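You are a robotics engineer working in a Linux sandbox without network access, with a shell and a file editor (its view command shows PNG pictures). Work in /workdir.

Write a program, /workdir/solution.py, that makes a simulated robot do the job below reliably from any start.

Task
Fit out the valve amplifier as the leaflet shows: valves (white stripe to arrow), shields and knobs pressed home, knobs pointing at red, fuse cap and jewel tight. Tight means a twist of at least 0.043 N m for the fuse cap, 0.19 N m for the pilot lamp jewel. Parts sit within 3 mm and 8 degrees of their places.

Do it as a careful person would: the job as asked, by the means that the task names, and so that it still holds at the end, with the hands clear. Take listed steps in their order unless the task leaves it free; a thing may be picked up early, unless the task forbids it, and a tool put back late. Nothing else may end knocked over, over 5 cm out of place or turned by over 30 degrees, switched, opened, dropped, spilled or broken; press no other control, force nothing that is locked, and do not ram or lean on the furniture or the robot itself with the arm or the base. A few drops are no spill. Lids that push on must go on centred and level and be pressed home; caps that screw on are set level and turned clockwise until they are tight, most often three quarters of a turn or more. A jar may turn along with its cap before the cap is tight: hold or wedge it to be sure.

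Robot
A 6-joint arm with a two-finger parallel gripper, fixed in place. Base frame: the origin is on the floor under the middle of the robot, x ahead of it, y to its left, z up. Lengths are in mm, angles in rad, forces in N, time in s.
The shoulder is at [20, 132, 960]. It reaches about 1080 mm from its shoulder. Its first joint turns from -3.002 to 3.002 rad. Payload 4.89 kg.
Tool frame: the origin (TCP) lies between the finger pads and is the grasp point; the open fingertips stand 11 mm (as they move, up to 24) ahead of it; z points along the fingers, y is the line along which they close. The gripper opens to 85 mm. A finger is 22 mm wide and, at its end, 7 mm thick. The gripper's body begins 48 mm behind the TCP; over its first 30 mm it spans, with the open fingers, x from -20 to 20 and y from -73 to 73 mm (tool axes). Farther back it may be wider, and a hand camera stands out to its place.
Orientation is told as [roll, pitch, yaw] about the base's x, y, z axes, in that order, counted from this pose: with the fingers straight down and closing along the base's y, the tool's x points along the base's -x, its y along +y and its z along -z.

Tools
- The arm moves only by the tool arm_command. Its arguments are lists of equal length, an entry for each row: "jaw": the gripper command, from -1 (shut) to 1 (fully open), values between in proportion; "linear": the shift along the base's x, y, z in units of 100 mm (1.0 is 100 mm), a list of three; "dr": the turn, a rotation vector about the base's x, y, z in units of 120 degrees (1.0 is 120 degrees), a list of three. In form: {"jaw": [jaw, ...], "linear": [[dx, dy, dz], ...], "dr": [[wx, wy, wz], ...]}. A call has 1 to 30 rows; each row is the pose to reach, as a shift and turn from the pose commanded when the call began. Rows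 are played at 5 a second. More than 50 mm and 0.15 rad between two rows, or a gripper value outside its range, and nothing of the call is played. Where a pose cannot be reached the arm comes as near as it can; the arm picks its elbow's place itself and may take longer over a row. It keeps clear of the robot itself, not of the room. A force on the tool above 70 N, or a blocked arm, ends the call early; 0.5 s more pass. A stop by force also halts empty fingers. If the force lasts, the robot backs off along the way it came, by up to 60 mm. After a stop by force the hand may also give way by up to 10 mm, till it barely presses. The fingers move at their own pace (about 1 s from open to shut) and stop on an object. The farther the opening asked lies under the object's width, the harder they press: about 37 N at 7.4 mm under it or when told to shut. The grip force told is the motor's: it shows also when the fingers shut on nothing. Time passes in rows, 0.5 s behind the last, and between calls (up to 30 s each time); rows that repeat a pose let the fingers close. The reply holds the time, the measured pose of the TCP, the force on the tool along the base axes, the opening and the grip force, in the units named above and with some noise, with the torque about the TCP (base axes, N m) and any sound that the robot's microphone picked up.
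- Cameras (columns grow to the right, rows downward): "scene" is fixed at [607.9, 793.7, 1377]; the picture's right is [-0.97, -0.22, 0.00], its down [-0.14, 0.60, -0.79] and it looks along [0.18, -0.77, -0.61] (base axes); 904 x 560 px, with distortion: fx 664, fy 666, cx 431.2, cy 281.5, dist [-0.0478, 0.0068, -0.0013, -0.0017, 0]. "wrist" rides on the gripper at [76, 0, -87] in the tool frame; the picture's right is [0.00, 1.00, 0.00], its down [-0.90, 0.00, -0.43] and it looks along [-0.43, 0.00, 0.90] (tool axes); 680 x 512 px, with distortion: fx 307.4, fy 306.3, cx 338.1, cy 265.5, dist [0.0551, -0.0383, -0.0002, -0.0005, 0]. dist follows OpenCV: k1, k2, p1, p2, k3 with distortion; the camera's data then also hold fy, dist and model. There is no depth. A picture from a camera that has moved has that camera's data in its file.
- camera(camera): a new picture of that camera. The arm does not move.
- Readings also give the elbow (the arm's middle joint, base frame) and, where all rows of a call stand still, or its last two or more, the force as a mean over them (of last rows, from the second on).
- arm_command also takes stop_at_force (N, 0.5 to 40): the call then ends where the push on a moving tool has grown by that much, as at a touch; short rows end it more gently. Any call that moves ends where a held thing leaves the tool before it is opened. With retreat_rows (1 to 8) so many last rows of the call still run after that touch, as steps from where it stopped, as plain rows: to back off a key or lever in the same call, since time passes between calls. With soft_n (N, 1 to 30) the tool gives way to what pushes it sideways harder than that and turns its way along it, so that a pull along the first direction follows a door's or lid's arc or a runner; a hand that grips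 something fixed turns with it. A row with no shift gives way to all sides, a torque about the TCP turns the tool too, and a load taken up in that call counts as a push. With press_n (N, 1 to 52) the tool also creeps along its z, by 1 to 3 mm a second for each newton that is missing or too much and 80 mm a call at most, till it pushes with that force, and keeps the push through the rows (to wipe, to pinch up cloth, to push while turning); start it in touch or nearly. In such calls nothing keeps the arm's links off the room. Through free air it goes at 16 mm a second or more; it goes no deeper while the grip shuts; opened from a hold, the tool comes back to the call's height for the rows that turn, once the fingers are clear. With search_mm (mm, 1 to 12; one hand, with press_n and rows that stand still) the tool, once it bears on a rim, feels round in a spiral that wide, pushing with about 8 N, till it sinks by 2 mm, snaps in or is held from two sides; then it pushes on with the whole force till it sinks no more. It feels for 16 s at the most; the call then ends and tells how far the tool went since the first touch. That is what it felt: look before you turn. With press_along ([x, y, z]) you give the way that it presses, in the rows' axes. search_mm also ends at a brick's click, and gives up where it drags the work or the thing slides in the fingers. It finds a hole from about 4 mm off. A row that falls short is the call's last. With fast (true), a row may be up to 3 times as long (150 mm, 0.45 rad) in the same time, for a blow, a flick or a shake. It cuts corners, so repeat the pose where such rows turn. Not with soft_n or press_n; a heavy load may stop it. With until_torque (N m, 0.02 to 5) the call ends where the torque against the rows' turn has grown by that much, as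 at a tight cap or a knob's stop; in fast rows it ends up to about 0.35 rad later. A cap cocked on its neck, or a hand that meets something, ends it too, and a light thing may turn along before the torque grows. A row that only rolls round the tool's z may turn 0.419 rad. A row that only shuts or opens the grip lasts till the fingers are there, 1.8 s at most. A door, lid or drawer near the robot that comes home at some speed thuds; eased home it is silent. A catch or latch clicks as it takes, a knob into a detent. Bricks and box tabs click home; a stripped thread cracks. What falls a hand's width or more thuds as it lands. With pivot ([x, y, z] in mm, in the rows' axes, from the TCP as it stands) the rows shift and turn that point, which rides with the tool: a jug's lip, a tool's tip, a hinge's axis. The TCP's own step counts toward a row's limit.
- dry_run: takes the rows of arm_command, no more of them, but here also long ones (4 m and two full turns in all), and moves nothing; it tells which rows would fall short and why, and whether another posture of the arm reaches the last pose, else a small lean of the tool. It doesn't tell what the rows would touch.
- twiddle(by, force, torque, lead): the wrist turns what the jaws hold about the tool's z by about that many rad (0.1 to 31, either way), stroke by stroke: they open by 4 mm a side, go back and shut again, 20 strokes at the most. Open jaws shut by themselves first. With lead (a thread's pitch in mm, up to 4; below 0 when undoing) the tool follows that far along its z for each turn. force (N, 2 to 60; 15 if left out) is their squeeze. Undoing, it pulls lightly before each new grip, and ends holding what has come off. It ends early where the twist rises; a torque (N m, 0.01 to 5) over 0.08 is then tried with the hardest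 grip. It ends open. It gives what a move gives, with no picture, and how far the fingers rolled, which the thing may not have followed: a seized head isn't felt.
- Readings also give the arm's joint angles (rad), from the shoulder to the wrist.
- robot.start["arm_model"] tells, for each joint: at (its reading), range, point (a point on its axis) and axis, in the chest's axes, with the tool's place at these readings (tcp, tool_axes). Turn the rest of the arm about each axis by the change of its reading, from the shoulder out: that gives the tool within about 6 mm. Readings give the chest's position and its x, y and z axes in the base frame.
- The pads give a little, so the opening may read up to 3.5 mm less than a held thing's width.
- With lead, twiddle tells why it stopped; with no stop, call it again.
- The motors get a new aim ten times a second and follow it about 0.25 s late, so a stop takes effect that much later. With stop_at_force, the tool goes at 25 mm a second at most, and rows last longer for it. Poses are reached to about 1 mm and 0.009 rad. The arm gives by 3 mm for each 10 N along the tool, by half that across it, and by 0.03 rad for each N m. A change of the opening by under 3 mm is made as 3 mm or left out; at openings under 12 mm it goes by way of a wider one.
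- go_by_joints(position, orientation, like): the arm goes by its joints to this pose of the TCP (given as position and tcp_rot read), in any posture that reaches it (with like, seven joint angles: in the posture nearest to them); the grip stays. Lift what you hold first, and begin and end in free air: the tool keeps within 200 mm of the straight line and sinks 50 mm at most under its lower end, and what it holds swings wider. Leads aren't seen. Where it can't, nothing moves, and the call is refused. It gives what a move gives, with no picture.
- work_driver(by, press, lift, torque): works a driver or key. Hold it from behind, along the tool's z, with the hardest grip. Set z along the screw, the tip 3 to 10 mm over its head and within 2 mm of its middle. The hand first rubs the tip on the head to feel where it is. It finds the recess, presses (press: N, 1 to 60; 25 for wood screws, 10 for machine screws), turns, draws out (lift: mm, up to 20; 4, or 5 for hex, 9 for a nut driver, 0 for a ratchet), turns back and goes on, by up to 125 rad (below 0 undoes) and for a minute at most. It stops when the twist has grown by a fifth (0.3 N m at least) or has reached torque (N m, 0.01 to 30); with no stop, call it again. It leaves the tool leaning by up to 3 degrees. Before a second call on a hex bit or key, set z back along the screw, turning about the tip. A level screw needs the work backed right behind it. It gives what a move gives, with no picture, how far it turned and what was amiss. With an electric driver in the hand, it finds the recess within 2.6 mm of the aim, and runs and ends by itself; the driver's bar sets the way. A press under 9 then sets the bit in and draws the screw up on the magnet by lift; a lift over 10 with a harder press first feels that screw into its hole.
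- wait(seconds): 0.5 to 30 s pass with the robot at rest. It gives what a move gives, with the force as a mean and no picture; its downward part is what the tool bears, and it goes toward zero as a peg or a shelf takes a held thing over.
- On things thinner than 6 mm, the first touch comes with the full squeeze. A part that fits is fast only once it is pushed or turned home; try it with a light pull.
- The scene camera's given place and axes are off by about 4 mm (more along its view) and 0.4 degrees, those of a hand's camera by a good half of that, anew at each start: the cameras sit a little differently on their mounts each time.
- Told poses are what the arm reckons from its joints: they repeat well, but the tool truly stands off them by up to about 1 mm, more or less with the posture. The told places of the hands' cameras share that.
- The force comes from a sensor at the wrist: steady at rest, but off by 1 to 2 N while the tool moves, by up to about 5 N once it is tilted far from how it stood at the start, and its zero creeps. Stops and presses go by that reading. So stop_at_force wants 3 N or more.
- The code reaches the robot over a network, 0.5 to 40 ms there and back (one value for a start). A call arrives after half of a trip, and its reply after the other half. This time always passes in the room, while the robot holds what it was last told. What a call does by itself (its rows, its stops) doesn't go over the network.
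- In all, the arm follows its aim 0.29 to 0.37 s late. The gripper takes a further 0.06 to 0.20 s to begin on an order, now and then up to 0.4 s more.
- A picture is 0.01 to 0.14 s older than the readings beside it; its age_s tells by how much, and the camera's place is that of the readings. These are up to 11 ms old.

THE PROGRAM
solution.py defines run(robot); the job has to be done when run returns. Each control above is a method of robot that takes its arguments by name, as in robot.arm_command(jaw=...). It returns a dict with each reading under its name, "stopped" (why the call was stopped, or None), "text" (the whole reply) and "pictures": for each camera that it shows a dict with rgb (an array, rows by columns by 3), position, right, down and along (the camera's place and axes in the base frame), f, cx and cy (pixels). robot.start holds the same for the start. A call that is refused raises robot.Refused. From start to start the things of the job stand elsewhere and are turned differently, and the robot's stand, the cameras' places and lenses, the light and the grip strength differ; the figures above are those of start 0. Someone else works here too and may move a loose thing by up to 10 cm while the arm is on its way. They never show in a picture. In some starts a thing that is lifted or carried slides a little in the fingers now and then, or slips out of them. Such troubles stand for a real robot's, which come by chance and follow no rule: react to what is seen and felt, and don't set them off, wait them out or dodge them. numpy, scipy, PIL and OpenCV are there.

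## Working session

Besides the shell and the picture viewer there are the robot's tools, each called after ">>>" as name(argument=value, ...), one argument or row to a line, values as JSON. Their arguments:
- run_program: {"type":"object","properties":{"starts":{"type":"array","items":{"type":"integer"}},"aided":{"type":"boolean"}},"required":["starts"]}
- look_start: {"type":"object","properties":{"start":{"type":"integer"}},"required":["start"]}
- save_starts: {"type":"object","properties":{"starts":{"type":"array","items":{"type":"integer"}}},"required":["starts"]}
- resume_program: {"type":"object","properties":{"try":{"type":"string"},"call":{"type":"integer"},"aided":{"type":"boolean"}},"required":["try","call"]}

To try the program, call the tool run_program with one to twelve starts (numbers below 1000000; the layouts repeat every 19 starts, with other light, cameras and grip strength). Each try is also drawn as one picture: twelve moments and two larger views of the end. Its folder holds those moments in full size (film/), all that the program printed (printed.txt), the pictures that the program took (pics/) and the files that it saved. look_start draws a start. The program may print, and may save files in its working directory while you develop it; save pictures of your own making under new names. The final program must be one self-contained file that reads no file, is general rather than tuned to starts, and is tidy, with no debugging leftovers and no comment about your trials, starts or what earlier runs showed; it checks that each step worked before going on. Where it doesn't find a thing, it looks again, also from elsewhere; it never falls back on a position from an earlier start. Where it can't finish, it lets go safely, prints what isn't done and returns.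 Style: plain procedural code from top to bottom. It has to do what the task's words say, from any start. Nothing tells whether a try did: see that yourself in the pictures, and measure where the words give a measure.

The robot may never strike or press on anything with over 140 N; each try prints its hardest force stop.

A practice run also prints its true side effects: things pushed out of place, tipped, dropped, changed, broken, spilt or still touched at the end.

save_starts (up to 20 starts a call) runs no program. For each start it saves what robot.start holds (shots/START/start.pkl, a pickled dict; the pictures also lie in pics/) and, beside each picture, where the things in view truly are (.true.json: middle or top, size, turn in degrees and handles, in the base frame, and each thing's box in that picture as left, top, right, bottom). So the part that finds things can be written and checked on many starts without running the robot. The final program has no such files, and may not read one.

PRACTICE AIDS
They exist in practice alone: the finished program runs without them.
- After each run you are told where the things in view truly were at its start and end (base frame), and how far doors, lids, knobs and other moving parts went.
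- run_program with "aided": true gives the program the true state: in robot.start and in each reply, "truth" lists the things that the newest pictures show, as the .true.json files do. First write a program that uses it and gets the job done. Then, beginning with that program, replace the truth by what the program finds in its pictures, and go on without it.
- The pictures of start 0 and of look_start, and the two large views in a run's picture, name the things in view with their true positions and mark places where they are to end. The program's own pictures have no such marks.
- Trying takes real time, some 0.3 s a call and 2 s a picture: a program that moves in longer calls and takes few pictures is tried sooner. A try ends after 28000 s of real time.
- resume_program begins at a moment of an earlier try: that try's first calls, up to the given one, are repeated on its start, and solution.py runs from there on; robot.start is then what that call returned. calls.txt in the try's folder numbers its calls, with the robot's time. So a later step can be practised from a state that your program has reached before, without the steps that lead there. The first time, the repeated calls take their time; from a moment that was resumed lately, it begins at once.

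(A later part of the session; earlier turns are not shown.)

View /workdir/v/a.png

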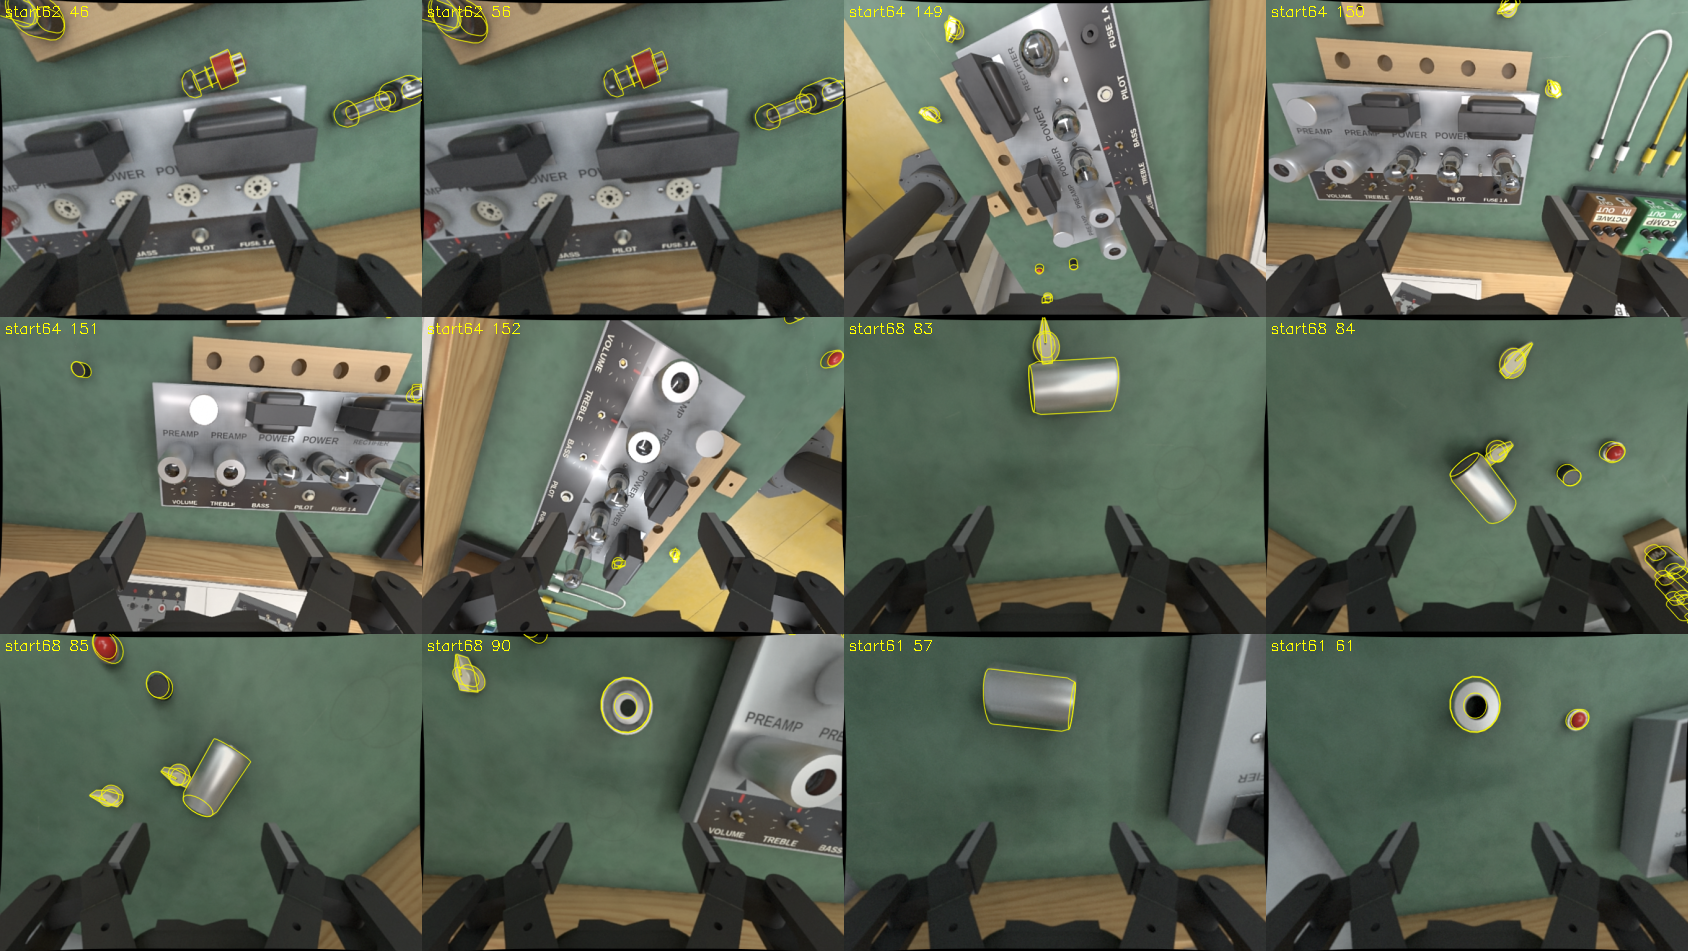

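```bash
cd /workdir && ls && wc -l src/*.py && sh dev/build.sh final && wc -l solution.py && cat src/a_head.py src/b_room.py src/c_motion.py
```

```text
dev
pics
runs
shots
solution.py
src
start0
v
  141 src/a_head.py
  185 src/b_room.py
   97 src/c_motion.py
  148 src/d_pictures.py
  252 src/e_looks.py
  222 src/f_finding.py
  146 src/g_looking.py
  332 src/s_skills.py
   91 src/t_chassis.py
   26 src/u_run.py
 1640 total
1640 solution.py
1640 solution.py
"""Fits out the valve amplifier in the order of its leaflet.

Lengths are in mm, angles in rad, forces in N. Poses are 4 x 4 matrices in the robot's base frame.
A part's own frame stands at its foot with z along its axis; a valve's stripe lies towards -y and a
knob points towards +y. The chassis frame lies in the middle of the deck, with the controls at -y.
"""
from types import SimpleNamespace as Record

import cv2
import numpy as np
from scipy import ndimage
from scipy.optimize import least_squares
from scipy.spatial import cKDTree
from scipy.spatial.transform import Rotation

# ---------------------------------------------------------------- the things of the job

BENCH = 740.0
DECK = BENCH + 55
BLOCK_TOP = BENCH + 20
BLOCK_HOLES = (-120, -60, 0, 60, 120)
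PINS = 13.5
VALVES = ("preamp valve", "power valve", "rectifier valve")
KEYED = VALVES + ("knob",)
SMALL = ("fuse", "fuse cap", "jewel", "knob")

# outline: (height, radius) from the foot up.  width: between the pads.  hold: height at which the tool's
# axis crosses the part's.  low: lowest height for the fingertips.  entry: height above home at which the part
# rests once it has found its hole.  rise: height above home at which it hangs free.  push: force that seats it.
KINDS = {
    "preamp valve": Record(outline=[(0, 15.75), (18, 15.75), (18.1, 14), (46, 14), (52, 10), (54.5, 3)],
                           width=28, hold=35, low=20, entry=11.5, rise=27, push=27),
    "power valve": Record(outline=[(0, 15.75), (18, 15.75), (18.1, 14.75), (64, 14.75), (70, 10), (72.5, 3)],
                          width=29.5, hold=44, low=26, entry=11.5, rise=27, push=27),
    "rectifier valve": Record(outline=[(0, 15.75), (18, 15.75), (18.1, 14.75), (50, 19.5), (70, 14), (80, 13), (88, 4)],
                              width=38, hold=50, low=33, entry=11.5, rise=27, push=27),
    "shield": Record(outline=[(0, 20), (60, 20), (66, 17.5)], width=40, hold=46, low=28, entry=12, rise=64, push=25),
    "fuse": Record(outline=[(0, 3.15), (32, 3.15)], width=6.3, hold=20, low=21, entry=7, rise=25, push=0),
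    "jewel": Record(outline=[(0, 9.75), (9, 9.75), (14, 7), (17, 2)], width=19.5, hold=6, low=1.5, entry=4, rise=16, push=0),
    "fuse cap": Record(outline=[(0, 9.5), (16, 9.5)], width=19, hold=10, low=2.5, entry=5, rise=18, push=0),
    "knob": Record(outline=[(0, 13), (16, 13)], width=14.4, hold=11, low=4.5, entry=8, rise=18, push=22),
}

# The leaflet's steps: what goes in, and where its foot ends in the chassis frame.
STEPS = (
    ("preamp valve", (-145, 0, 4)), ("preamp valve", (-75, 0, 4)),
    ("shield", (-145, 0, 1)), ("shield", (-75, 0, 1)),
    ("power valve", (-5, 0, 4)), ("power valve", (60, 0, 4)),
    ("rectifier valve", (135, 0, 4)),
    ("fuse", (135, -60, -1)), ("fuse cap", (135, -60, 13)), ("jewel", (65, -60, 3)),
    ("knob", (-140, -60, 4)), ("knob", (-75, -60, 4)), ("knob", (-10, -60, 4)),
)
TIGHT = {"fuse cap": 0.043, "jewel": 0.19}

# ---------------------------------------------------------------- geometry

UP = np.array([0.0, 0.0, 1.0])
FINGERS_DOWN = np.diag([-1.0, 1.0, -1.0, 1.0])
FIRST_JOINT = np.array([60.0, 0.0, 960.0])
CAMERA_OUT = 76.0


def shift(x, y, z):
    pose = np.eye(4)
    pose[:3, 3] = x, y, z
    return pose


def turn(x, y, z):
    pose = np.eye(4)
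    pose[:3, :3] = cv2.Rodrigues(np.array([x, y, z], float))[0]
    return pose


def raised(pose, by):
    return shift(0, 0, by) @ pose


def inverse(pose):
    return np.linalg.inv(pose)


def placed(pose, points):
    return np.asarray(points, float) @ pose[:3, :3].T + pose[:3, 3]


def nudged(pose, by):
    """The pose shifted by by[:3] and turned about its own origin by by[3:], both in base axes."""
    result = turn(*by[3:]) @ pose
    result[:3, 3] = pose[:3, 3] + by[:3]
    return result


def difference(start, end):
    """The nudge that takes start to end."""
    return np.r_[end[:3, 3] - start[:3, 3], Rotation.from_matrix(end[:3, :3] @ start[:3, :3].T).as_rotvec()]


def length(vector):
    return np.linalg.norm(vector, axis=-1)


def unit(vector):
    return vector / np.maximum(length(vector), 1e-9)[..., None]


def wrapped(angle):
    return (angle + np.pi) % (2 * np.pi) - np.pi


def heading(vector):
    return np.arctan2(vector[1], vector[0])


def outward(point):
    """The level direction from the robot to a point."""
    return unit((point - FIRST_JOINT) * (1, 1, 0))


def swing(axis):
    """The shortest rotation vector that takes the vertical to this axis."""
    return unit(np.cross(UP, axis)) * np.arccos(np.clip(axis[2], -1, 1))


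def tilt_of(pose):
    return np.arccos(np.clip(pose[2, 2], -1, 1))


def stands(pose):
    return pose[2, 2] > 0.999


def ring(radius, height, count):
    angles = np.arange(count) * 2 * np.pi / count
    return np.c_[radius * np.cos(angles), radius * np.sin(angles), np.full(count, float(height))]


def lattice(xs, ys, zs):
    return np.stack(np.meshgrid(xs, ys, zs, indexing="ij"), -1).reshape(-1, 3).astype(float)


# ---------------------------------------------------------------- reach and clearance

# The wall's frame stands on the bench at the mat's right-hand end, with y pointing out of the wall.
WALL_POINTS = lattice(range(-500, 301, 25), 0, range(0, 501, 25))
NO_WALL = shift(0, -3000, BENCH)


def arm_posture(tool):
    """Reach to spare, the last joint's angle, and points along the wrist's links."""
    along = tool[:3, 2]
    wrist = tool[:3, 3] - 242 * along
    x, y, _ = wrist - FIRST_JOINT
    first = np.arctan2(y, x) - np.arcsin(min(134 / np.hypot(x, y), 1))
    side = np.array([-np.sin(first), np.cos(first), 0])
    link = unit(np.cross(side, along))
    forearm = wrist + 100 * link - 134 * side
    stretch = length(forearm - FIRST_JOINT)
    roll = np.arctan2(-link @ tool[:3, 1], link @ tool[:3, 0])
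    return Record(spare=min(817 - stretch, stretch - 260), roll=roll,
                  links=np.array([wrist, wrist + 100 * link, forearm + 67 * side, forearm]))


def fingertip(width):
    """How far the fingertips stand ahead of the TCP at this opening."""
    return np.interp(width, (30, 40, 60, 85), (24, 22.3, 18.6, 11))


def hand_boxes(width):
    """The half of the hand at +y as rounded boxes in the tool frame: middles, half sizes and radii."""
    tip, pad = fingertip(width), width / 2
    knuckle = 62 + width / 8
    boxes = np.array([
        (-11, 11, pad, pad + 8, tip - 20, tip, 0),
        (-11, 11, pad, pad + 15, tip - 38, tip - 20, 0),
        (-14, 14, pad, pad + 31, -80, tip - 38, 0),
        (-20, 20, 0, pad + 25, -80, tip - 45, 0),
        (-14, 14, 0, knuckle, -95, tip - 68, 0),
        (-30, 30, 0, 40, -100, -72, 0),
        (0, 0, 0, 0, -240, -105, 41),
        (-55, -38, 0, 20, -122, -84, 0),
        (30, 100, 0, 15, -122, -80, 0)], float)
    return (boxes[:, 1:6:2] + boxes[:, 0:6:2]) / 2, (boxes[:, 1:6:2] - boxes[:, 0:6:2]) / 2, boxes[:, 6]


def clearance(points, tool, width, load=None):
    """The gap, up to 30 mm, between the points and the hand, its wrist and the part that it carries."""
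    middles, halves, radii = hand_boxes(width)
    local = placed(inverse(tool), points)
    local[:, 1] = np.abs(local[:, 1])
    near = local[(np.abs(local[:, 0] - 22) < 108) & (local[:, 1] < 103) & (local[:, 2] < 54)]
    gaps = [30.0, np.min(length(np.maximum(np.abs(near[:, None] - middles) - halves, 0)) - radii, initial=30)]
    slope = tool[2, :3] * (1, 0, 1) - np.abs(tool[2, :3]) * (0, 1, 0)
    above_bench = tool[2, 3] + middles @ slope - halves @ np.abs(slope) - radii - BENCH
    gaps += [above_bench[1:].min(), 12 * above_bench[0]]
    for link in arm_posture(tool).links:
        high = points[points[:, 2] > link[2] - 92]
        gaps += [np.min(length(high - link), initial=92) - 62, link[2] - 62 - BENCH]
    if load is not None:
        outline = np.array(KINDS[load.kind].outline)
        local = placed(load.grasp @ inverse(tool), points)
        below = np.maximum(-PINS * (load.kind in VALVES) - local[:, 2], local[:, 2] - outline[-1, 0])
        beside = length(local[:, :2]) - outline[:, 1].max()
        gaps.append(np.hypot(np.maximum(below, 0), np.maximum(beside, 0)).min())
    return np.min(gaps)


def box_points(x0, x1, y0, y1, z0, z1):
    """Points on the top and the sides of a box."""
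    points = lattice(*(np.linspace(a, b, int((b - a) / 7) + 2) for a, b in ((x0, x1), (y0, y1), (z0, z1))))
    return points[np.isin(points[:, 0], (x0, x1)) | np.isin(points[:, 1], (y0, y1)) | (points[:, 2] == z1)]


def round_points(outline):
    """Points on the top and the side of a turned shape."""
    heights, radii = np.transpose(outline)
    levels = np.linspace(heights[0], heights[-1], int(np.ptp(heights) / 6) + 2)
    return np.vstack([ring(np.interp(z, heights, radii), z, 16) for z in levels] + [ring(radii[-1] / 2, heights[-1], 6)])


def chassis_points():
    posts = [(-110, 68, 16, 50), (-145, 0, 17.5, 9), (-75, 0, 17.5, 9), (135, -60, 5, 9), (65, -60, 3, 9),
             (-140, -60, 1, 12), (-75, -60, 1, 12), (-10, -60, 1, 12)]
    return np.vstack([box_points(-180, 180, -95, 95, -55, -9), box_points(72, 158, 57, 79, 0, 67), box_points(80, 150, 44, 92, 0, 59),
                      box_points(-54, 14, 57, 79, 0, 53), box_points(-47, 7, 44, 92, 0, 47)]
                     + [round_points([(0, radius), (top, radius)]) + (x, y, 0) for x, y, radius, top in posts]
                     + [lattice(np.linspace(-180, 180, 70), (-95, 95), 0), lattice((-180, 180), np.linspace(-95, 95, 38), 0)])


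def obstacles(job, but=None):
    """Points on everything that stands on the bench."""
    clouds = [job.clutter, placed(job.chassis, chassis_points()), placed(job.wall, WALL_POINTS)]
    for block in job.blocks:
        corners = corners_of(block.kind)
        clouds.append(placed(block.pose, box_points(*np.c_[corners.min(0), corners.max(0)].ravel())))
    for part in job.loose:
        if part is not but:
            clouds.append(placed(part.pose, round_points(KINDS[part.kind].outline)))
    for kind, place in job.fitted:
        clouds.append(placed(job.chassis, round_points(KINDS[kind].outline) + place))
    return np.vstack(clouds)


# ---------------------------------------------------------------- choosing a grasp

GRASP_TURNS = np.radians(np.arange(0, 360, 10))
UPRIGHT_TILTS = np.radians([0, 5, -5, 10, -10, 14, -14, 18, -18, 21, -21, 24, -24, 27, -27, 30, -30])
SIDE_TILTS = np.radians(np.arange(-150, 151, 7.5))
OPEN_BY = 14
# The rectifier's glass has sixteen faces, and it rolls in the fingers unless the pads lie on two of them.
FACET = np.pi / 8


def grasp_pose(kind, about, tilt):
    """The tool's pose in a standing part's frame: turned about the part's axis, then tilted about the closing line."""
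    shape = KINDS[kind]
    if kind == "rectifier valve":
        about = (np.floor(about / FACET) + 0.5) * FACET
    depth = (shape.hold - shape.low - 11 * abs(np.sin(tilt))) / np.cos(tilt)
    return (shift(0, 0, shape.hold) @ turn(0, 0, about) @ turn(0, tilt, 0) @ FINGERS_DOWN
            @ shift(0, 0, depth - fingertip(shape.width)))


def side_grasp_pose(part, about, tilt, slide):
    """The same for a fallen part, slid along its axis and raised till the fingertips are off the floor."""
    hold, depth = KINDS[part.kind].hold + slide, 2 if part.kind in SMALL else 6
    lean = np.copysign(tilt_of(part.pose), tilt)
    sag = depth * np.cos(tilt - lean) + 11 * abs(np.sin(tilt - lean))
    lift = max(part.floor + 1.2 + sag - placed(part.pose, (0, 0, hold))[2], 0)
    return (shift(0, 0, hold) @ turn(0, 0, about) @ turn(0, lean, 0) @ shift(0, 0, lift) @ turn(0, tilt - lean, 0)
            @ FINGERS_DOWN @ shift(0, 0, depth - fingertip(span(part))))


def span(part):
    """How wide the part is between the pads."""
    return 28 if part.kind == "knob" and not stands(part.pose) else KINDS[part.kind].width


def backed_off(tool, by):
    """The tool drawn back as nearly upward as the plane of its pads allows."""
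    return shift(*(by * unit(UP - tool[2, 1] * tool[:3, 1]))) @ tool


def pose_cost(points, tool, width, rise):
    """How awkward it is to work at this pose and up to rise above it; infinite where it can't be done."""
    low, high = arm_posture(tool), arm_posture(raised(tool, rise))
    spare = min(low.spare, high.spare)
    if spare < 4 or abs(low.roll) > 2.97 or tool[2, 2] > -0.3:
        return np.inf
    gap = clearance(points, tool, width)
    if gap < 3:
        return np.inf
    return ((max(0, 1 - spare / 25) * 2) ** 2 + (max(0, 1 - gap / 14) * 3) ** 2 + 8 * abs(tool[2, 1])
            + max(0, abs(low.roll) - 2.7) * 2 + abs(low.roll) / 20)


def arrival_costs(points, kind, goal, grasps):
    """How awkward it is to bring a part to the goal by each of a round of grasps, with room to turn one that screws on."""
    costs = [pose_cost(points, goal @ grasp, KINDS[kind].width + 9, KINDS[kind].rise) for grasp in grasps]
    return np.mean([np.roll(costs, k) for k in ((-2, -1, 0, 1, 2) if kind in TIGHT else (0,))], axis=0)


def plan_grasp(job, part, goals, keyed, slide=0):
    """The best way to take a part to one of the goals, or None. Unless it is keyed, it may arrive turned about its axis."""
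    points, best = obstacles(job, part), None
    upright, handiest = stands(part.pose), np.mean([tilt_of(pose) for pose in [part.pose] + goals[:1]])
    for tilt in UPRIGHT_TILTS if upright else sorted(SIDE_TILTS, key=lambda tilt: abs(abs(tilt) - handiest)):
        start = np.full(len(GRASP_TURNS), 4 * abs(abs(tilt) - handiest) + abs(slide) / 30)
        if best is not None and start[0] >= best.cost:
            break
        if part.kind == "knob" and upright:
            askew = np.abs(np.cos(GRASP_TURNS))
            start += np.where(askew > (0.01 if keyed else 0.7), np.inf, 15 * askew)
        if part.kind in VALVES and keyed:
            start += np.maximum(np.abs(wrapped(GRASP_TURNS - np.pi / 2)) - 0.15, 0) ** 2 * 5
        grasps = [grasp_pose(part.kind, about, tilt) if upright else side_grasp_pose(part, about, tilt, slide) for about in GRASP_TURNS]
        for i in np.flatnonzero(np.isfinite(start)):
            start[i] += pose_cost(points, part.pose @ grasps[i], span(part) + OPEN_BY, 25)
        for goal in goals if np.isfinite(start).any() else ():
            end = arrival_costs(points, part.kind, goal, grasps)
            i, j = [np.argmin(start + end)] * 2 if keyed else (np.argmin(start), np.argmin(end))
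            if start[i] + end[j] < (np.inf if best is None else best.cost):
                best = Record(cost=start[i] + end[j], grasp=grasps[i], goal=goal @ grasps[j] @ inverse(grasps[i]))
    return best


# ---------------------------------------------------------------- moving the arm

def measured(job):
    pose = shift(*job.reply["position"])
    pose[:3, :3] = Rotation.from_euler("xyz", job.reply["tcp_rot"]).as_matrix()
    return pose @ FINGERS_DOWN


def felt(job):
    """The force and the torque on the tool, counted from the last reading in free air."""
    return np.r_[job.reply["force"], job.reply["torque"]] - job.tare


def play(job, poses, widths=None, **options):
    """Plays the poses as rows. Tells whether all of them were played."""
    widths = [job.width] * len(poses) if widths is None else widths
    for first in range(0, len(poses), 21):
        rows = np.array([difference(job.aim, pose) for pose in poses[first:first + 21]])
        last = first + len(rows) - 1
        job.reply = job.robot.arm_command(
            jaw=[float(width) / 42.5 - 1 for width in widths[first:last + 1]], linear=(rows[:, :3] / 100).tolist(),
            dr=(rows[:, 3:] / np.radians(120)).tolist(), **options)
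        job.heard += job.reply["text"]
        job.aim, job.width = poses[last], widths[last]
        error = difference(job.aim, measured(job))
        cut_short = job.reply["stopped"] or "out of reach" in job.reply["text"]
        drifted = length(felt(job)[:3]) < 3 and (length(error[:3]) > 1 or length(error[3:]) > 0.01)
        if cut_short or drifted or "press_n" in options:
            job.aim = measured(job)
        if cut_short:
            return False
    return True


def line(start, end, step=40.0):
    """Evenly spaced poses from start (left out) to end."""
    whole = difference(start, end)
    count = int(max(length(whole[:3]) / step, length(whole[3:]) / 0.13)) + 1
    return [nudged(start, whole * k / count) for k in range(1, count + 1)]


def move(job, pose, step=40.0, **options):
    return play(job, line(job.aim, pose, step) + [pose], **options)


def set_fingers(job, width):
    play(job, [job.aim], [width])


def within_reach(tool):
    """The pose, leant outward and drawn in by as little as lets the arm reach it."""
    out = outward(tool[:3, 3])
    for _ in range(100):
        if arm_posture(tool).spare >= 3:
            break
        tool = nudged(tool, np.r_[-0.5 * out, 0.005 * np.cross(out, UP)])
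    return tool


def off_wall(job, tool):
    """The pose, shifted by as much as keeps the wrist clear of the wall."""
    gap = placed(inverse(job.wall), arm_posture(tool).links)[:, 1].min() - 85
    return shift(*job.wall[:3, 1] * max(-1.2 * gap, 0)) @ tool


def crossing(start, end):
    """Poses from start to end that turn the way round which the last joint allows."""
    leans = [swing(-pose[:3, 2]) for pose in (start, end)]
    first, last = (heading((turn(*-lean) @ pose @ FINGERS_DOWN)[:, 0]) for lean, pose in zip(leans, (start, end)))
    step, lean, short = end[:3, 3] - start[:3, 3], leans[1] - leans[0], wrapped(last - first)
    ways = []
    for roll in (short, short - np.copysign(2 * np.pi, short)):
        count = int(max(length(step) / 40, (length(lean) + abs(roll)) / 0.125)) + 1
        ways.append([within_reach(shift(*(start[:3, 3] + s * step)) @ turn(*(leans[0] + s * lean))
                                  @ turn(0, 0, first + s * roll) @ FINGERS_DOWN) for s in np.linspace(0, 1, count + 1)])
    return min(ways, key=lambda way: np.abs(np.diff([arm_posture(pose).roll for pose in way])).sum())


def travel(job, goal, width=None):
    """Goes up, across and down to a pose, no higher than it takes to keep well clear of everything."""
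    points = obstacles(job, job.held)
    width = job.width if width is None else width
    widest = span(job.held) if job.held else max(width, job.width)
    lowest = max(job.aim[2, 3], goal[2, 3])
    for height in np.arange(lowest, max(lowest, 1010) + 1, 15):
        way = crossing(raised(job.aim, height - job.aim[2, 3]), raised(goal, height - goal[2, 3]))
        if all(clearance(points, pose, widest, job.held) > 18 for a, b in zip(way, way[1:]) for pose in [a] + line(a, b, 22)):
            break
    lift = line(job.aim, way[0], 25)
    poses = lift + [pose for a, b in zip([way[0]] + way, way + [way[-1]]) for pose in line(a, b, 48)]
    poses = [within_reach(pose) for pose in poses + line(way[-1], goal, 25) + [goal]]
    arrived = play(job, poses, [job.width] * len(lift) + [width] * (len(poses) - len(lift)))
    if arrived and length(job.reply["force"]) < 9:
        job.tare = job.tare + felt(job)
    return arrived
```

```bash
cd /workdir && cat src/s_skills.py
```

```text
# ---------------------------------------------------------------- taking and letting go

def holds(job, part):
    return job.reply["opening"] > 1.8 and abs(job.reply["opening"] - span(part)) < (4.5 if stands(part.pose) and part.floor < DECK else 17)


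def take(job, part, grasp):
    """Looks at the part once more from just above, and picks it up."""
    shape = KINDS[part.kind]
    above = max(shape.outline[-1][0] - shape.low + 10, 45)
    if travel(job, backed_off(part.pose @ grasp, above), span(part) + OPEN_BY) and still_there(job, part):
        tool = part.pose @ grasp
        move(job, within_reach(backed_off(tool, above - 5)))
        play(job, [within_reach(pose) for pose in line(job.aim, tool, 10)] + [tool], stop_at_force=8)
        if length(difference(job.aim, tool)[:3]) < 3:
            set_fingers(job, 0)
            if holds(job, part):
                part.grasp, job.held = grasp, part
                job.loose = [other for other in job.loose if other is not part]
                move(job, raised(job.aim, 22), step=8)
                return holds(job, part)
            set_fingers(job, span(part) + OPEN_BY)
        move(job, within_reach(backed_off(job.aim, above)))
        job.upset.add(part.kind)
        job.misses.append(middle_of(part))
    job.in_doubt = True
    return False


def let_go(job):
    """Opens the fingers a little and draws them up off the part."""
    part, job.held = job.held, None
    shape = KINDS[part.kind]
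    set_fingers(job, max(shape.width, job.reply["opening"]) + 9)
    clear = backed_off(job.aim, shape.outline[-1][0] - shape.low + 8)
    play(job, [within_reach(pose) for pose in line(job.aim, clear, 15)])


def height_over(job, goal):
    """How far the foot of the part in the hand is above its goal."""
    return (measured(job) @ inverse(job.held.grasp))[2, 3] - goal[2, 3]


def press(job, force, rows, **options):
    """Bears down with that force. Unless it searches, the hand also gives way to what pushes it sideways."""
    eased = job.aim if options else shift(*0.18 * felt(job)[:2], 0) @ job.aim
    play(job, [eased] * rows, press_n=force, press_along=[0, 0, -1], **options)


def feel_into(job, goal, entry, search=4):
    """Lowers the part in the hand onto its goal till it bears, and feels for the hole if it stands too high."""
    tool = goal @ job.held.grasp
    above = raised(tool, job.aim[2, 3] - tool[2, 3] - 2)
    move(job, within_reach(above))
    play(job, [within_reach(pose) for pose in line(above, tool, 4)] + [raised(tool, -1)] * 2, stop_at_force=5)
    if height_over(job, goal) > entry:
        for rows, options in ((8, {}), (5, {}), (6, {"search_mm": search}), (5, {})):
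            if height_over(job, goal) > entry and holds(job, job.held):
                press(job, 10 if options else 7, rows, **options)
        press(job, 1, 4)
    return height_over(job, goal) <= entry and holds(job, job.held)


def carry(job, goal):
    """Brings the part in the hand over its goal. Tells whether it arrives there."""
    part = job.held
    return travel(job, raised(goal @ part.grasp, KINDS[part.kind].rise + 12)) and holds(job, part)


def resting_places(job, part, lying=False):
    """Where a part can be put: standing valves and the fuse in a free hole of their block, all else on free mat."""
    if part.kind == "fuse" and not lying:
        spots = [block.pose[:3, 3] for block in job.blocks if block.kind == "fuse block"]
    elif part.kind in VALVES and not lying:
        spots = [hole for hole in block_holes(job)
                 if all(other is part or length(other.pose[:3, 3] - hole) > 20 for other in job.loose)]
    else:
        grid = placed(job.bench, BENCH_SHEET[::8, ::8]).reshape(-1, 3)
        room = cKDTree(obstacles(job, part)[:, :2]).query(grid[:, :2])[0] - 30 * lying
        x, y, _ = np.abs(placed(inverse(job.chassis), grid)).T - 30 * lying
        free = (mat_margin(job, grid) > 35 + 30 * lying) & (room > 30) & ((x > 230) | (y > 145))
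        free &= ~in_the_way(job, grid, 50 + 30 * lying)
        awkward = np.abs(length((grid - FIRST_JOINT)[:, :2]) - 650) + length(grid - job.chassis[:3, 3]) / 2 - 4 * np.minimum(room, 80)
        spots = grid[free][np.argsort(awkward[free])[:12:4]]
    if lying:
        stance = turn(0, 0, heading(job.bench[:, 0])) @ turn(0, -LYING_TILT[part.kind], 0) @ shift(*-corners_of(part.kind).mean(0))
    else:
        stance = turn(0, 0, heading(job.chassis[:, 0]))
    return [resting(part.kind, shift(*spot) @ stance, spot[2]) for spot in spots]


def put_down(job, places):
    """Stands the part in the hand on the handiest of these places, and lets go of it."""
    part, points = job.held, obstacles(job)
    shape = KINDS[part.kind]
    options = [min(((pose_cost(points, place @ turn(0, 0, spin) @ part.grasp, shape.width + 9, shape.rise)
                     + abs(wrapped(spin)) * (part.kind == "knob"), place @ turn(0, 0, spin)) for spin in GRASP_TURNS),
                   key=lambda option: option[0]) for place in places]
    for cost, goal in sorted(options, key=lambda option: option[0])[:2]:
        if holds(job, part) and cost < np.inf and carry(job, goal):
            if feel_into(job, goal, 7 if part.kind in VALVES + ("fuse",) else 30, 6):
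                let_go(job)
                floor = floor_under(job, goal[:3, 3])
                job.loose.append(Record(kind=part.kind, pose=resting(part.kind, goal, floor), floor=floor, views=[], handled=True))
                return
    if holds(job, part):
        move(job, raised(job.aim, BENCH - job.aim[2, 3]), step=5, stop_at_force=4)
    let_go(job)
    job.in_doubt, job.dropped = True, part.kind
    job.upset.add(part.kind)


def relocate(job, part, places):
    """Takes a part to one of the places. Tells whether there is a way to try it."""
    if stands(places[0]) and 1.7 < tilt_of(part.pose) < 2.3:
        hold = shift(0, 0, KINDS[part.kind].hold)
        part.pose = nudged(part.pose @ hold, np.r_[0, 0, 0, unit(swing(part.pose[:3, 2])) * (1.7 - tilt_of(part.pose))]) @ inverse(hold)
        places = [raised(place, 4) for place in places]
    anywhere = not stands(places[0]) and part.kind not in SMALL
    plans = [plan_grasp(job, part, places, False, slide) for slide in ((0, -12, 12, -24, -32) if anywhere else (0,))]
    if any(plans):
        take(job, part, min(filter(None, plans), key=lambda plan: plan.cost).grasp)
        if job.held:
            put_down(job, places)
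    return any(plans)


def sweeps_for(job, part):
    """Ways to sweep a fallen part with the shut fingers to where it can be gripped, the best first."""
    points, (top, radius) = obstacles(job, part), np.max(KINDS[part.kind].outline, axis=0)
    axis = placed(part.pose, lattice(0, 0, np.linspace(-PINS * (part.kind in VALVES), top, 9)))
    along = turn(0, 0, heading(part.pose[:, 2]))
    grips = [shift(*point) @ along @ turn(0, nod, 0) @ turn(0, 0, roll) @ FINGERS_DOWN @ shift(0, 0, -20)
             for point in axis[2:7] for nod in (0, -0.4, 0.4) for roll in (0, np.pi)]
    walls, options = cKDTree(points[points[:, 2] > part.floor + 14][:, :2]), []
    for quarter, on_top in ((0, False), (2, False), (1, False), (3, False), (1, True), (3, True)):
        frame = shift(*axis[4]) @ along @ turn(0, 0, quarter * np.pi / 2)
        back = -2 if on_top else -radius - 12 if quarter % 2 else placed(inverse(frame), axis)[:, 0].min() - 12
        tip = frame @ shift(back, 0, radius - 4 if on_top else part.floor + radius - 2 - axis[4, 2])
        tools = [tip @ shift(-3 * abs(np.cos(roll)), 0, 0) @ turn(lean, nod, 0) @ turn(0, 0, roll) @ FINGERS_DOWN @ shift(0, 0, -fingertip(0))
                 for lean in (0, -0.15, 0.15) for nod in (0, -0.3, 0.3, -0.6, 0.6) for roll in GRASP_TURNS[::9]]
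        costs = np.array([pose_cost(points, tool, 0, 40) for tool in tools])
        for distance in range(15, 31 if on_top else 181, 15):
            sweep = shift(*frame[:3, 0] * distance)
            moved = placed(sweep, axis)
            room = np.minimum(walls.query(moved[1:-1, :2])[0] - radius, 30)
            off_mat = part.floor == BENCH and mat_margin(job, moved).min() < 10
            if room.min() < -12 or off_mat or (floor_under(job, moved[2:7]) != part.floor).any():
                break
            costs = np.maximum(costs, [pose_cost(points, sweep @ tool, 0, 40) for tool in tools])
            grip = min([12] + [pose_cost(points, sweep @ grip, span(part) + OPEN_BY, 25) for grip in grips])
            options.append(Record(cost=costs.min() / 3 + grip - room.mean() / 5 + distance / 25, frees=grip < 12,
                                  tool=tools[np.argmin(costs)], by=sweep))
    return sorted((option for option in options if option.cost < np.inf), key=lambda option: option.cost)


def coax(job, sweeps):
    """Pushes or rolls a fallen part out of a tight spot, mostly by the best of these sweeps."""
    job.sweeps += 1
    sweep = sweeps[0 if job.sweeps % 3 else job.sweeps % len(sweeps)]
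    if travel(job, within_reach(raised(sweep.tool, 40)), 0):
        move(job, sweep.tool, step=5, stop_at_force=4)
        move(job, sweep.by @ job.aim, step=4, stop_at_force=10)
        move(job, within_reach(shift(*-3 * unit(sweep.by[:3, 3])) @ raised(job.aim, 40)), step=10)


def move_away(job, part, spot=None):
    """Takes a part to a resting place, farther from the spot if one is given, and standing if that can be done."""
    for lying in (False,) if stands(part.pose) else (True,) if part.floor == DECK else (False, True):
        places = [place for place in resting_places(job, part, lying)
                  if spot is None or length(place[:3, 3] - spot) > length(part.pose[:3, 3] - spot) + 20]
        if places and relocate(job, part, places):
            return True
    return False


def set_aside(job, part):
    """Puts a part where it is easy to take. Failing that, sweeps it into the open or moves a neighbour out of the way."""
    spot = middle_of(part)
    missed = sum(length(spot - miss) < 15 for miss in job.misses) > 1
    if not missed and move_away(job, part):
        return
    sweeps = [] if stands(part.pose) and part.kind not in SMALL else sweeps_for(job, part)
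    if not any(sweep.frees for sweep in sweeps):
        for other in sorted(job.loose, key=lambda other: length(middle_of(other) - spot)):
            if other is not part and length(middle_of(other) - spot) < 130 and (not look_closely(job, other) or move_away(job, other, spot)):
                return
    if sweeps:
        coax(job, sweeps)
    job.in_doubt, job.misses = True, []


def turn_over(job, part):
    """Stands a part on its other end, by way of its side. A cap that lies looks the same at both ends."""
    part.pose = resting(part.kind, part.pose @ turn(0, np.pi, 0), part.floor)
    for _ in range(2):
        if job.in_doubt or not move_away(job, job.loose[-1]):
            job.in_doubt = True


def take_stock(job):
    """Lays a part that has dropped on the deck back on the mat, and looks over everything again."""
    for _ in range(12):
        part = job.dropped and fallen_on_deck(job, watch_deck(job), job.dropped)
        if not part:
            job.dropped = None
            return survey(job)
        set_aside(job, part)
    return False


# ---------------------------------------------------------------- fitting

def press_home(job, goal):
    """Presses the part in the hand down till it snaps in, or at least resists a light pull."""
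    shape = KINDS[job.held.kind]
    for extra in (0, 8):
        if "snap" not in job.heard and (not extra or height_over(job, goal) <= shape.entry):
            press(job, shape.push + extra, 14)
            press(job, 1, 6)
    if "snap" in job.heard or height_over(job, goal) > 4:
        return "snap" in job.heard
    move(job, raised(job.aim, 1.5))
    fast = felt(job)[2] < -2.5
    press(job, shape.push, 14)
    press(job, 1, 6)
    return fast


def stroke_range(job, axis):
    """How far the hand may turn back and forth about an upright axis from where it is."""
    points, width, ends = obstacles(job, job.held), KINDS[job.held.kind].width + 9, []
    limit = max(pose_cost(points, job.aim, width, 0) + 1.5, 3)
    for sense in (1, -1):
        angle = 0.0
        while abs(angle) < 1.0:
            cost = pose_cost(points, axis @ turn(0, 0, angle + 0.1 * sense) @ inverse(axis) @ job.aim, width, 0)
            if cost == np.inf or cost > limit and abs(angle) > 0.25:
                break
            angle += 0.1 * sense
        ends.append(angle)
    return ends


def screw_tight(job):
    """Seats the part in the hand on its thread and turns it clockwise, stroke by stroke, till it is tight."""
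    press(job, 4, 6)
    press(job, 2, 4)
    kind, start = job.held.kind, job.aim
    axis, wide = shift(*(start @ inverse(job.held.grasp))[:3, 3]), KINDS[kind].width + 9
    back, forth = stroke_range(job, axis)
    arc = [axis @ turn(0, 0, angle) @ inverse(axis) @ start for angle in np.arange(back, forth - 0.01, -0.1)]
    at, turned, ease = int(round(back / 0.1)), 0.0, np.zeros(2)
    for _ in range(45):
        moved = shift(*ease, -min(turned / (2 * np.pi), 2))
        stroke = [moved @ pose for pose in arc]
        ease = ease + 0.05 * felt(job)[:2]
        whole = play(job, stroke[at:], until_torque=TIGHT[kind] / 2 + 0.17)
        if (not whole or twist(job, axis) > 0.07) and bears_twist(job, moved @ axis):
            return True
        turned, at, ease = turned - difference(stroke[at], job.aim)[5], 0, ease + 0.05 * felt(job)[:2]
        way = stroke[int(np.argmin([length(difference(pose, job.aim)[3:]) for pose in stroke]))::-1]
        play(job, [job.aim] + way + way[-1:] * 2, [wide] * (len(way) + 2) + [0])
        if turned > 20 or not holds(job, job.held):
            break
    return False


def twist(job, axis):
    """The torque with which the part in the hand resists being turned clockwise about an upright axis."""
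    return felt(job)[5] - np.cross((axis - job.aim)[:3, 3] / 1000, felt(job)[:3])[2]


def bears_twist(job, axis):
    """Leans on the part in the hand a little further. Tells whether it resists with more than it needs to be tight."""
    enough = TIGHT[job.held.kind] + 0.1
    for _ in range(3):
        move(job, axis @ turn(0, 0, -0.02 - TIGHT[job.held.kind] / 6) @ inverse(axis) @ job.aim)
        if twist(job, axis) > enough and move(job, job.aim) and twist(job, axis) > enough - 0.04:
            return True
    return False


def fit(job, part, plan):
    """One attempt to fetch a part and fit it. A part that doesn't go in is put down again."""
    shape, seat = KINDS[part.kind], inverse(job.chassis) @ plan.goal
    done = take(job, part, plan.grasp) and carry(job, plan.goal)
    if done:
        locate_chassis(job, [take_picture(job)], (4,))
        goal, job.heard = job.chassis @ seat, ""
        done = feel_into(job, goal, shape.entry)
        if shape.push:
            done = holds(job, part) and height_over(job, goal) < shape.entry + 26 and press_home(job, goal)
        elif done and part.kind in TIGHT:
            done = screw_tight(job)
    if done:
        let_go(job)
    elif job.held:
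        put_down(job, resting_places(job, part))
    return done


def plan_fit(job, part, place):
    if not stands(part.pose):
        return None
    return plan_grasp(job, part, [job.chassis @ shift(*place)], part.kind in KEYED)


def carry_out(job, kind, place):
    """Fits a part of this kind at its place, looking round and trying again where that is needed."""
    job.clear_deck = watch_deck(job)
    for attempt in range(12):
        if (job.in_doubt or all(part.kind != kind for part in job.loose)) and not take_stock(job):
            break
        plans = [(plan_fit(job, part, place), part) for part in job.loose if part.kind == kind]
        if not plans:
            continue
        _, part = sorted(plans, key=lambda pair: pair[0].cost if pair[0] else np.inf)[attempt // 3 % len(plans)]
        ready = look_closely(job, part) and (kind not in VALVES or stands(part.pose) and find_stripe(job, part))
        if job.in_doubt:
            continue
        plan = plan_fit(job, part, place) if ready else None
        if plan is None:
            set_aside(job, part)
        elif fit(job, part, plan):
            job.fitted.append((kind, place))
            return True
        elif kind == "fuse cap" and kind in job.upset and not job.in_doubt:
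            turn_over(job, job.loose[-1])
    return False
```

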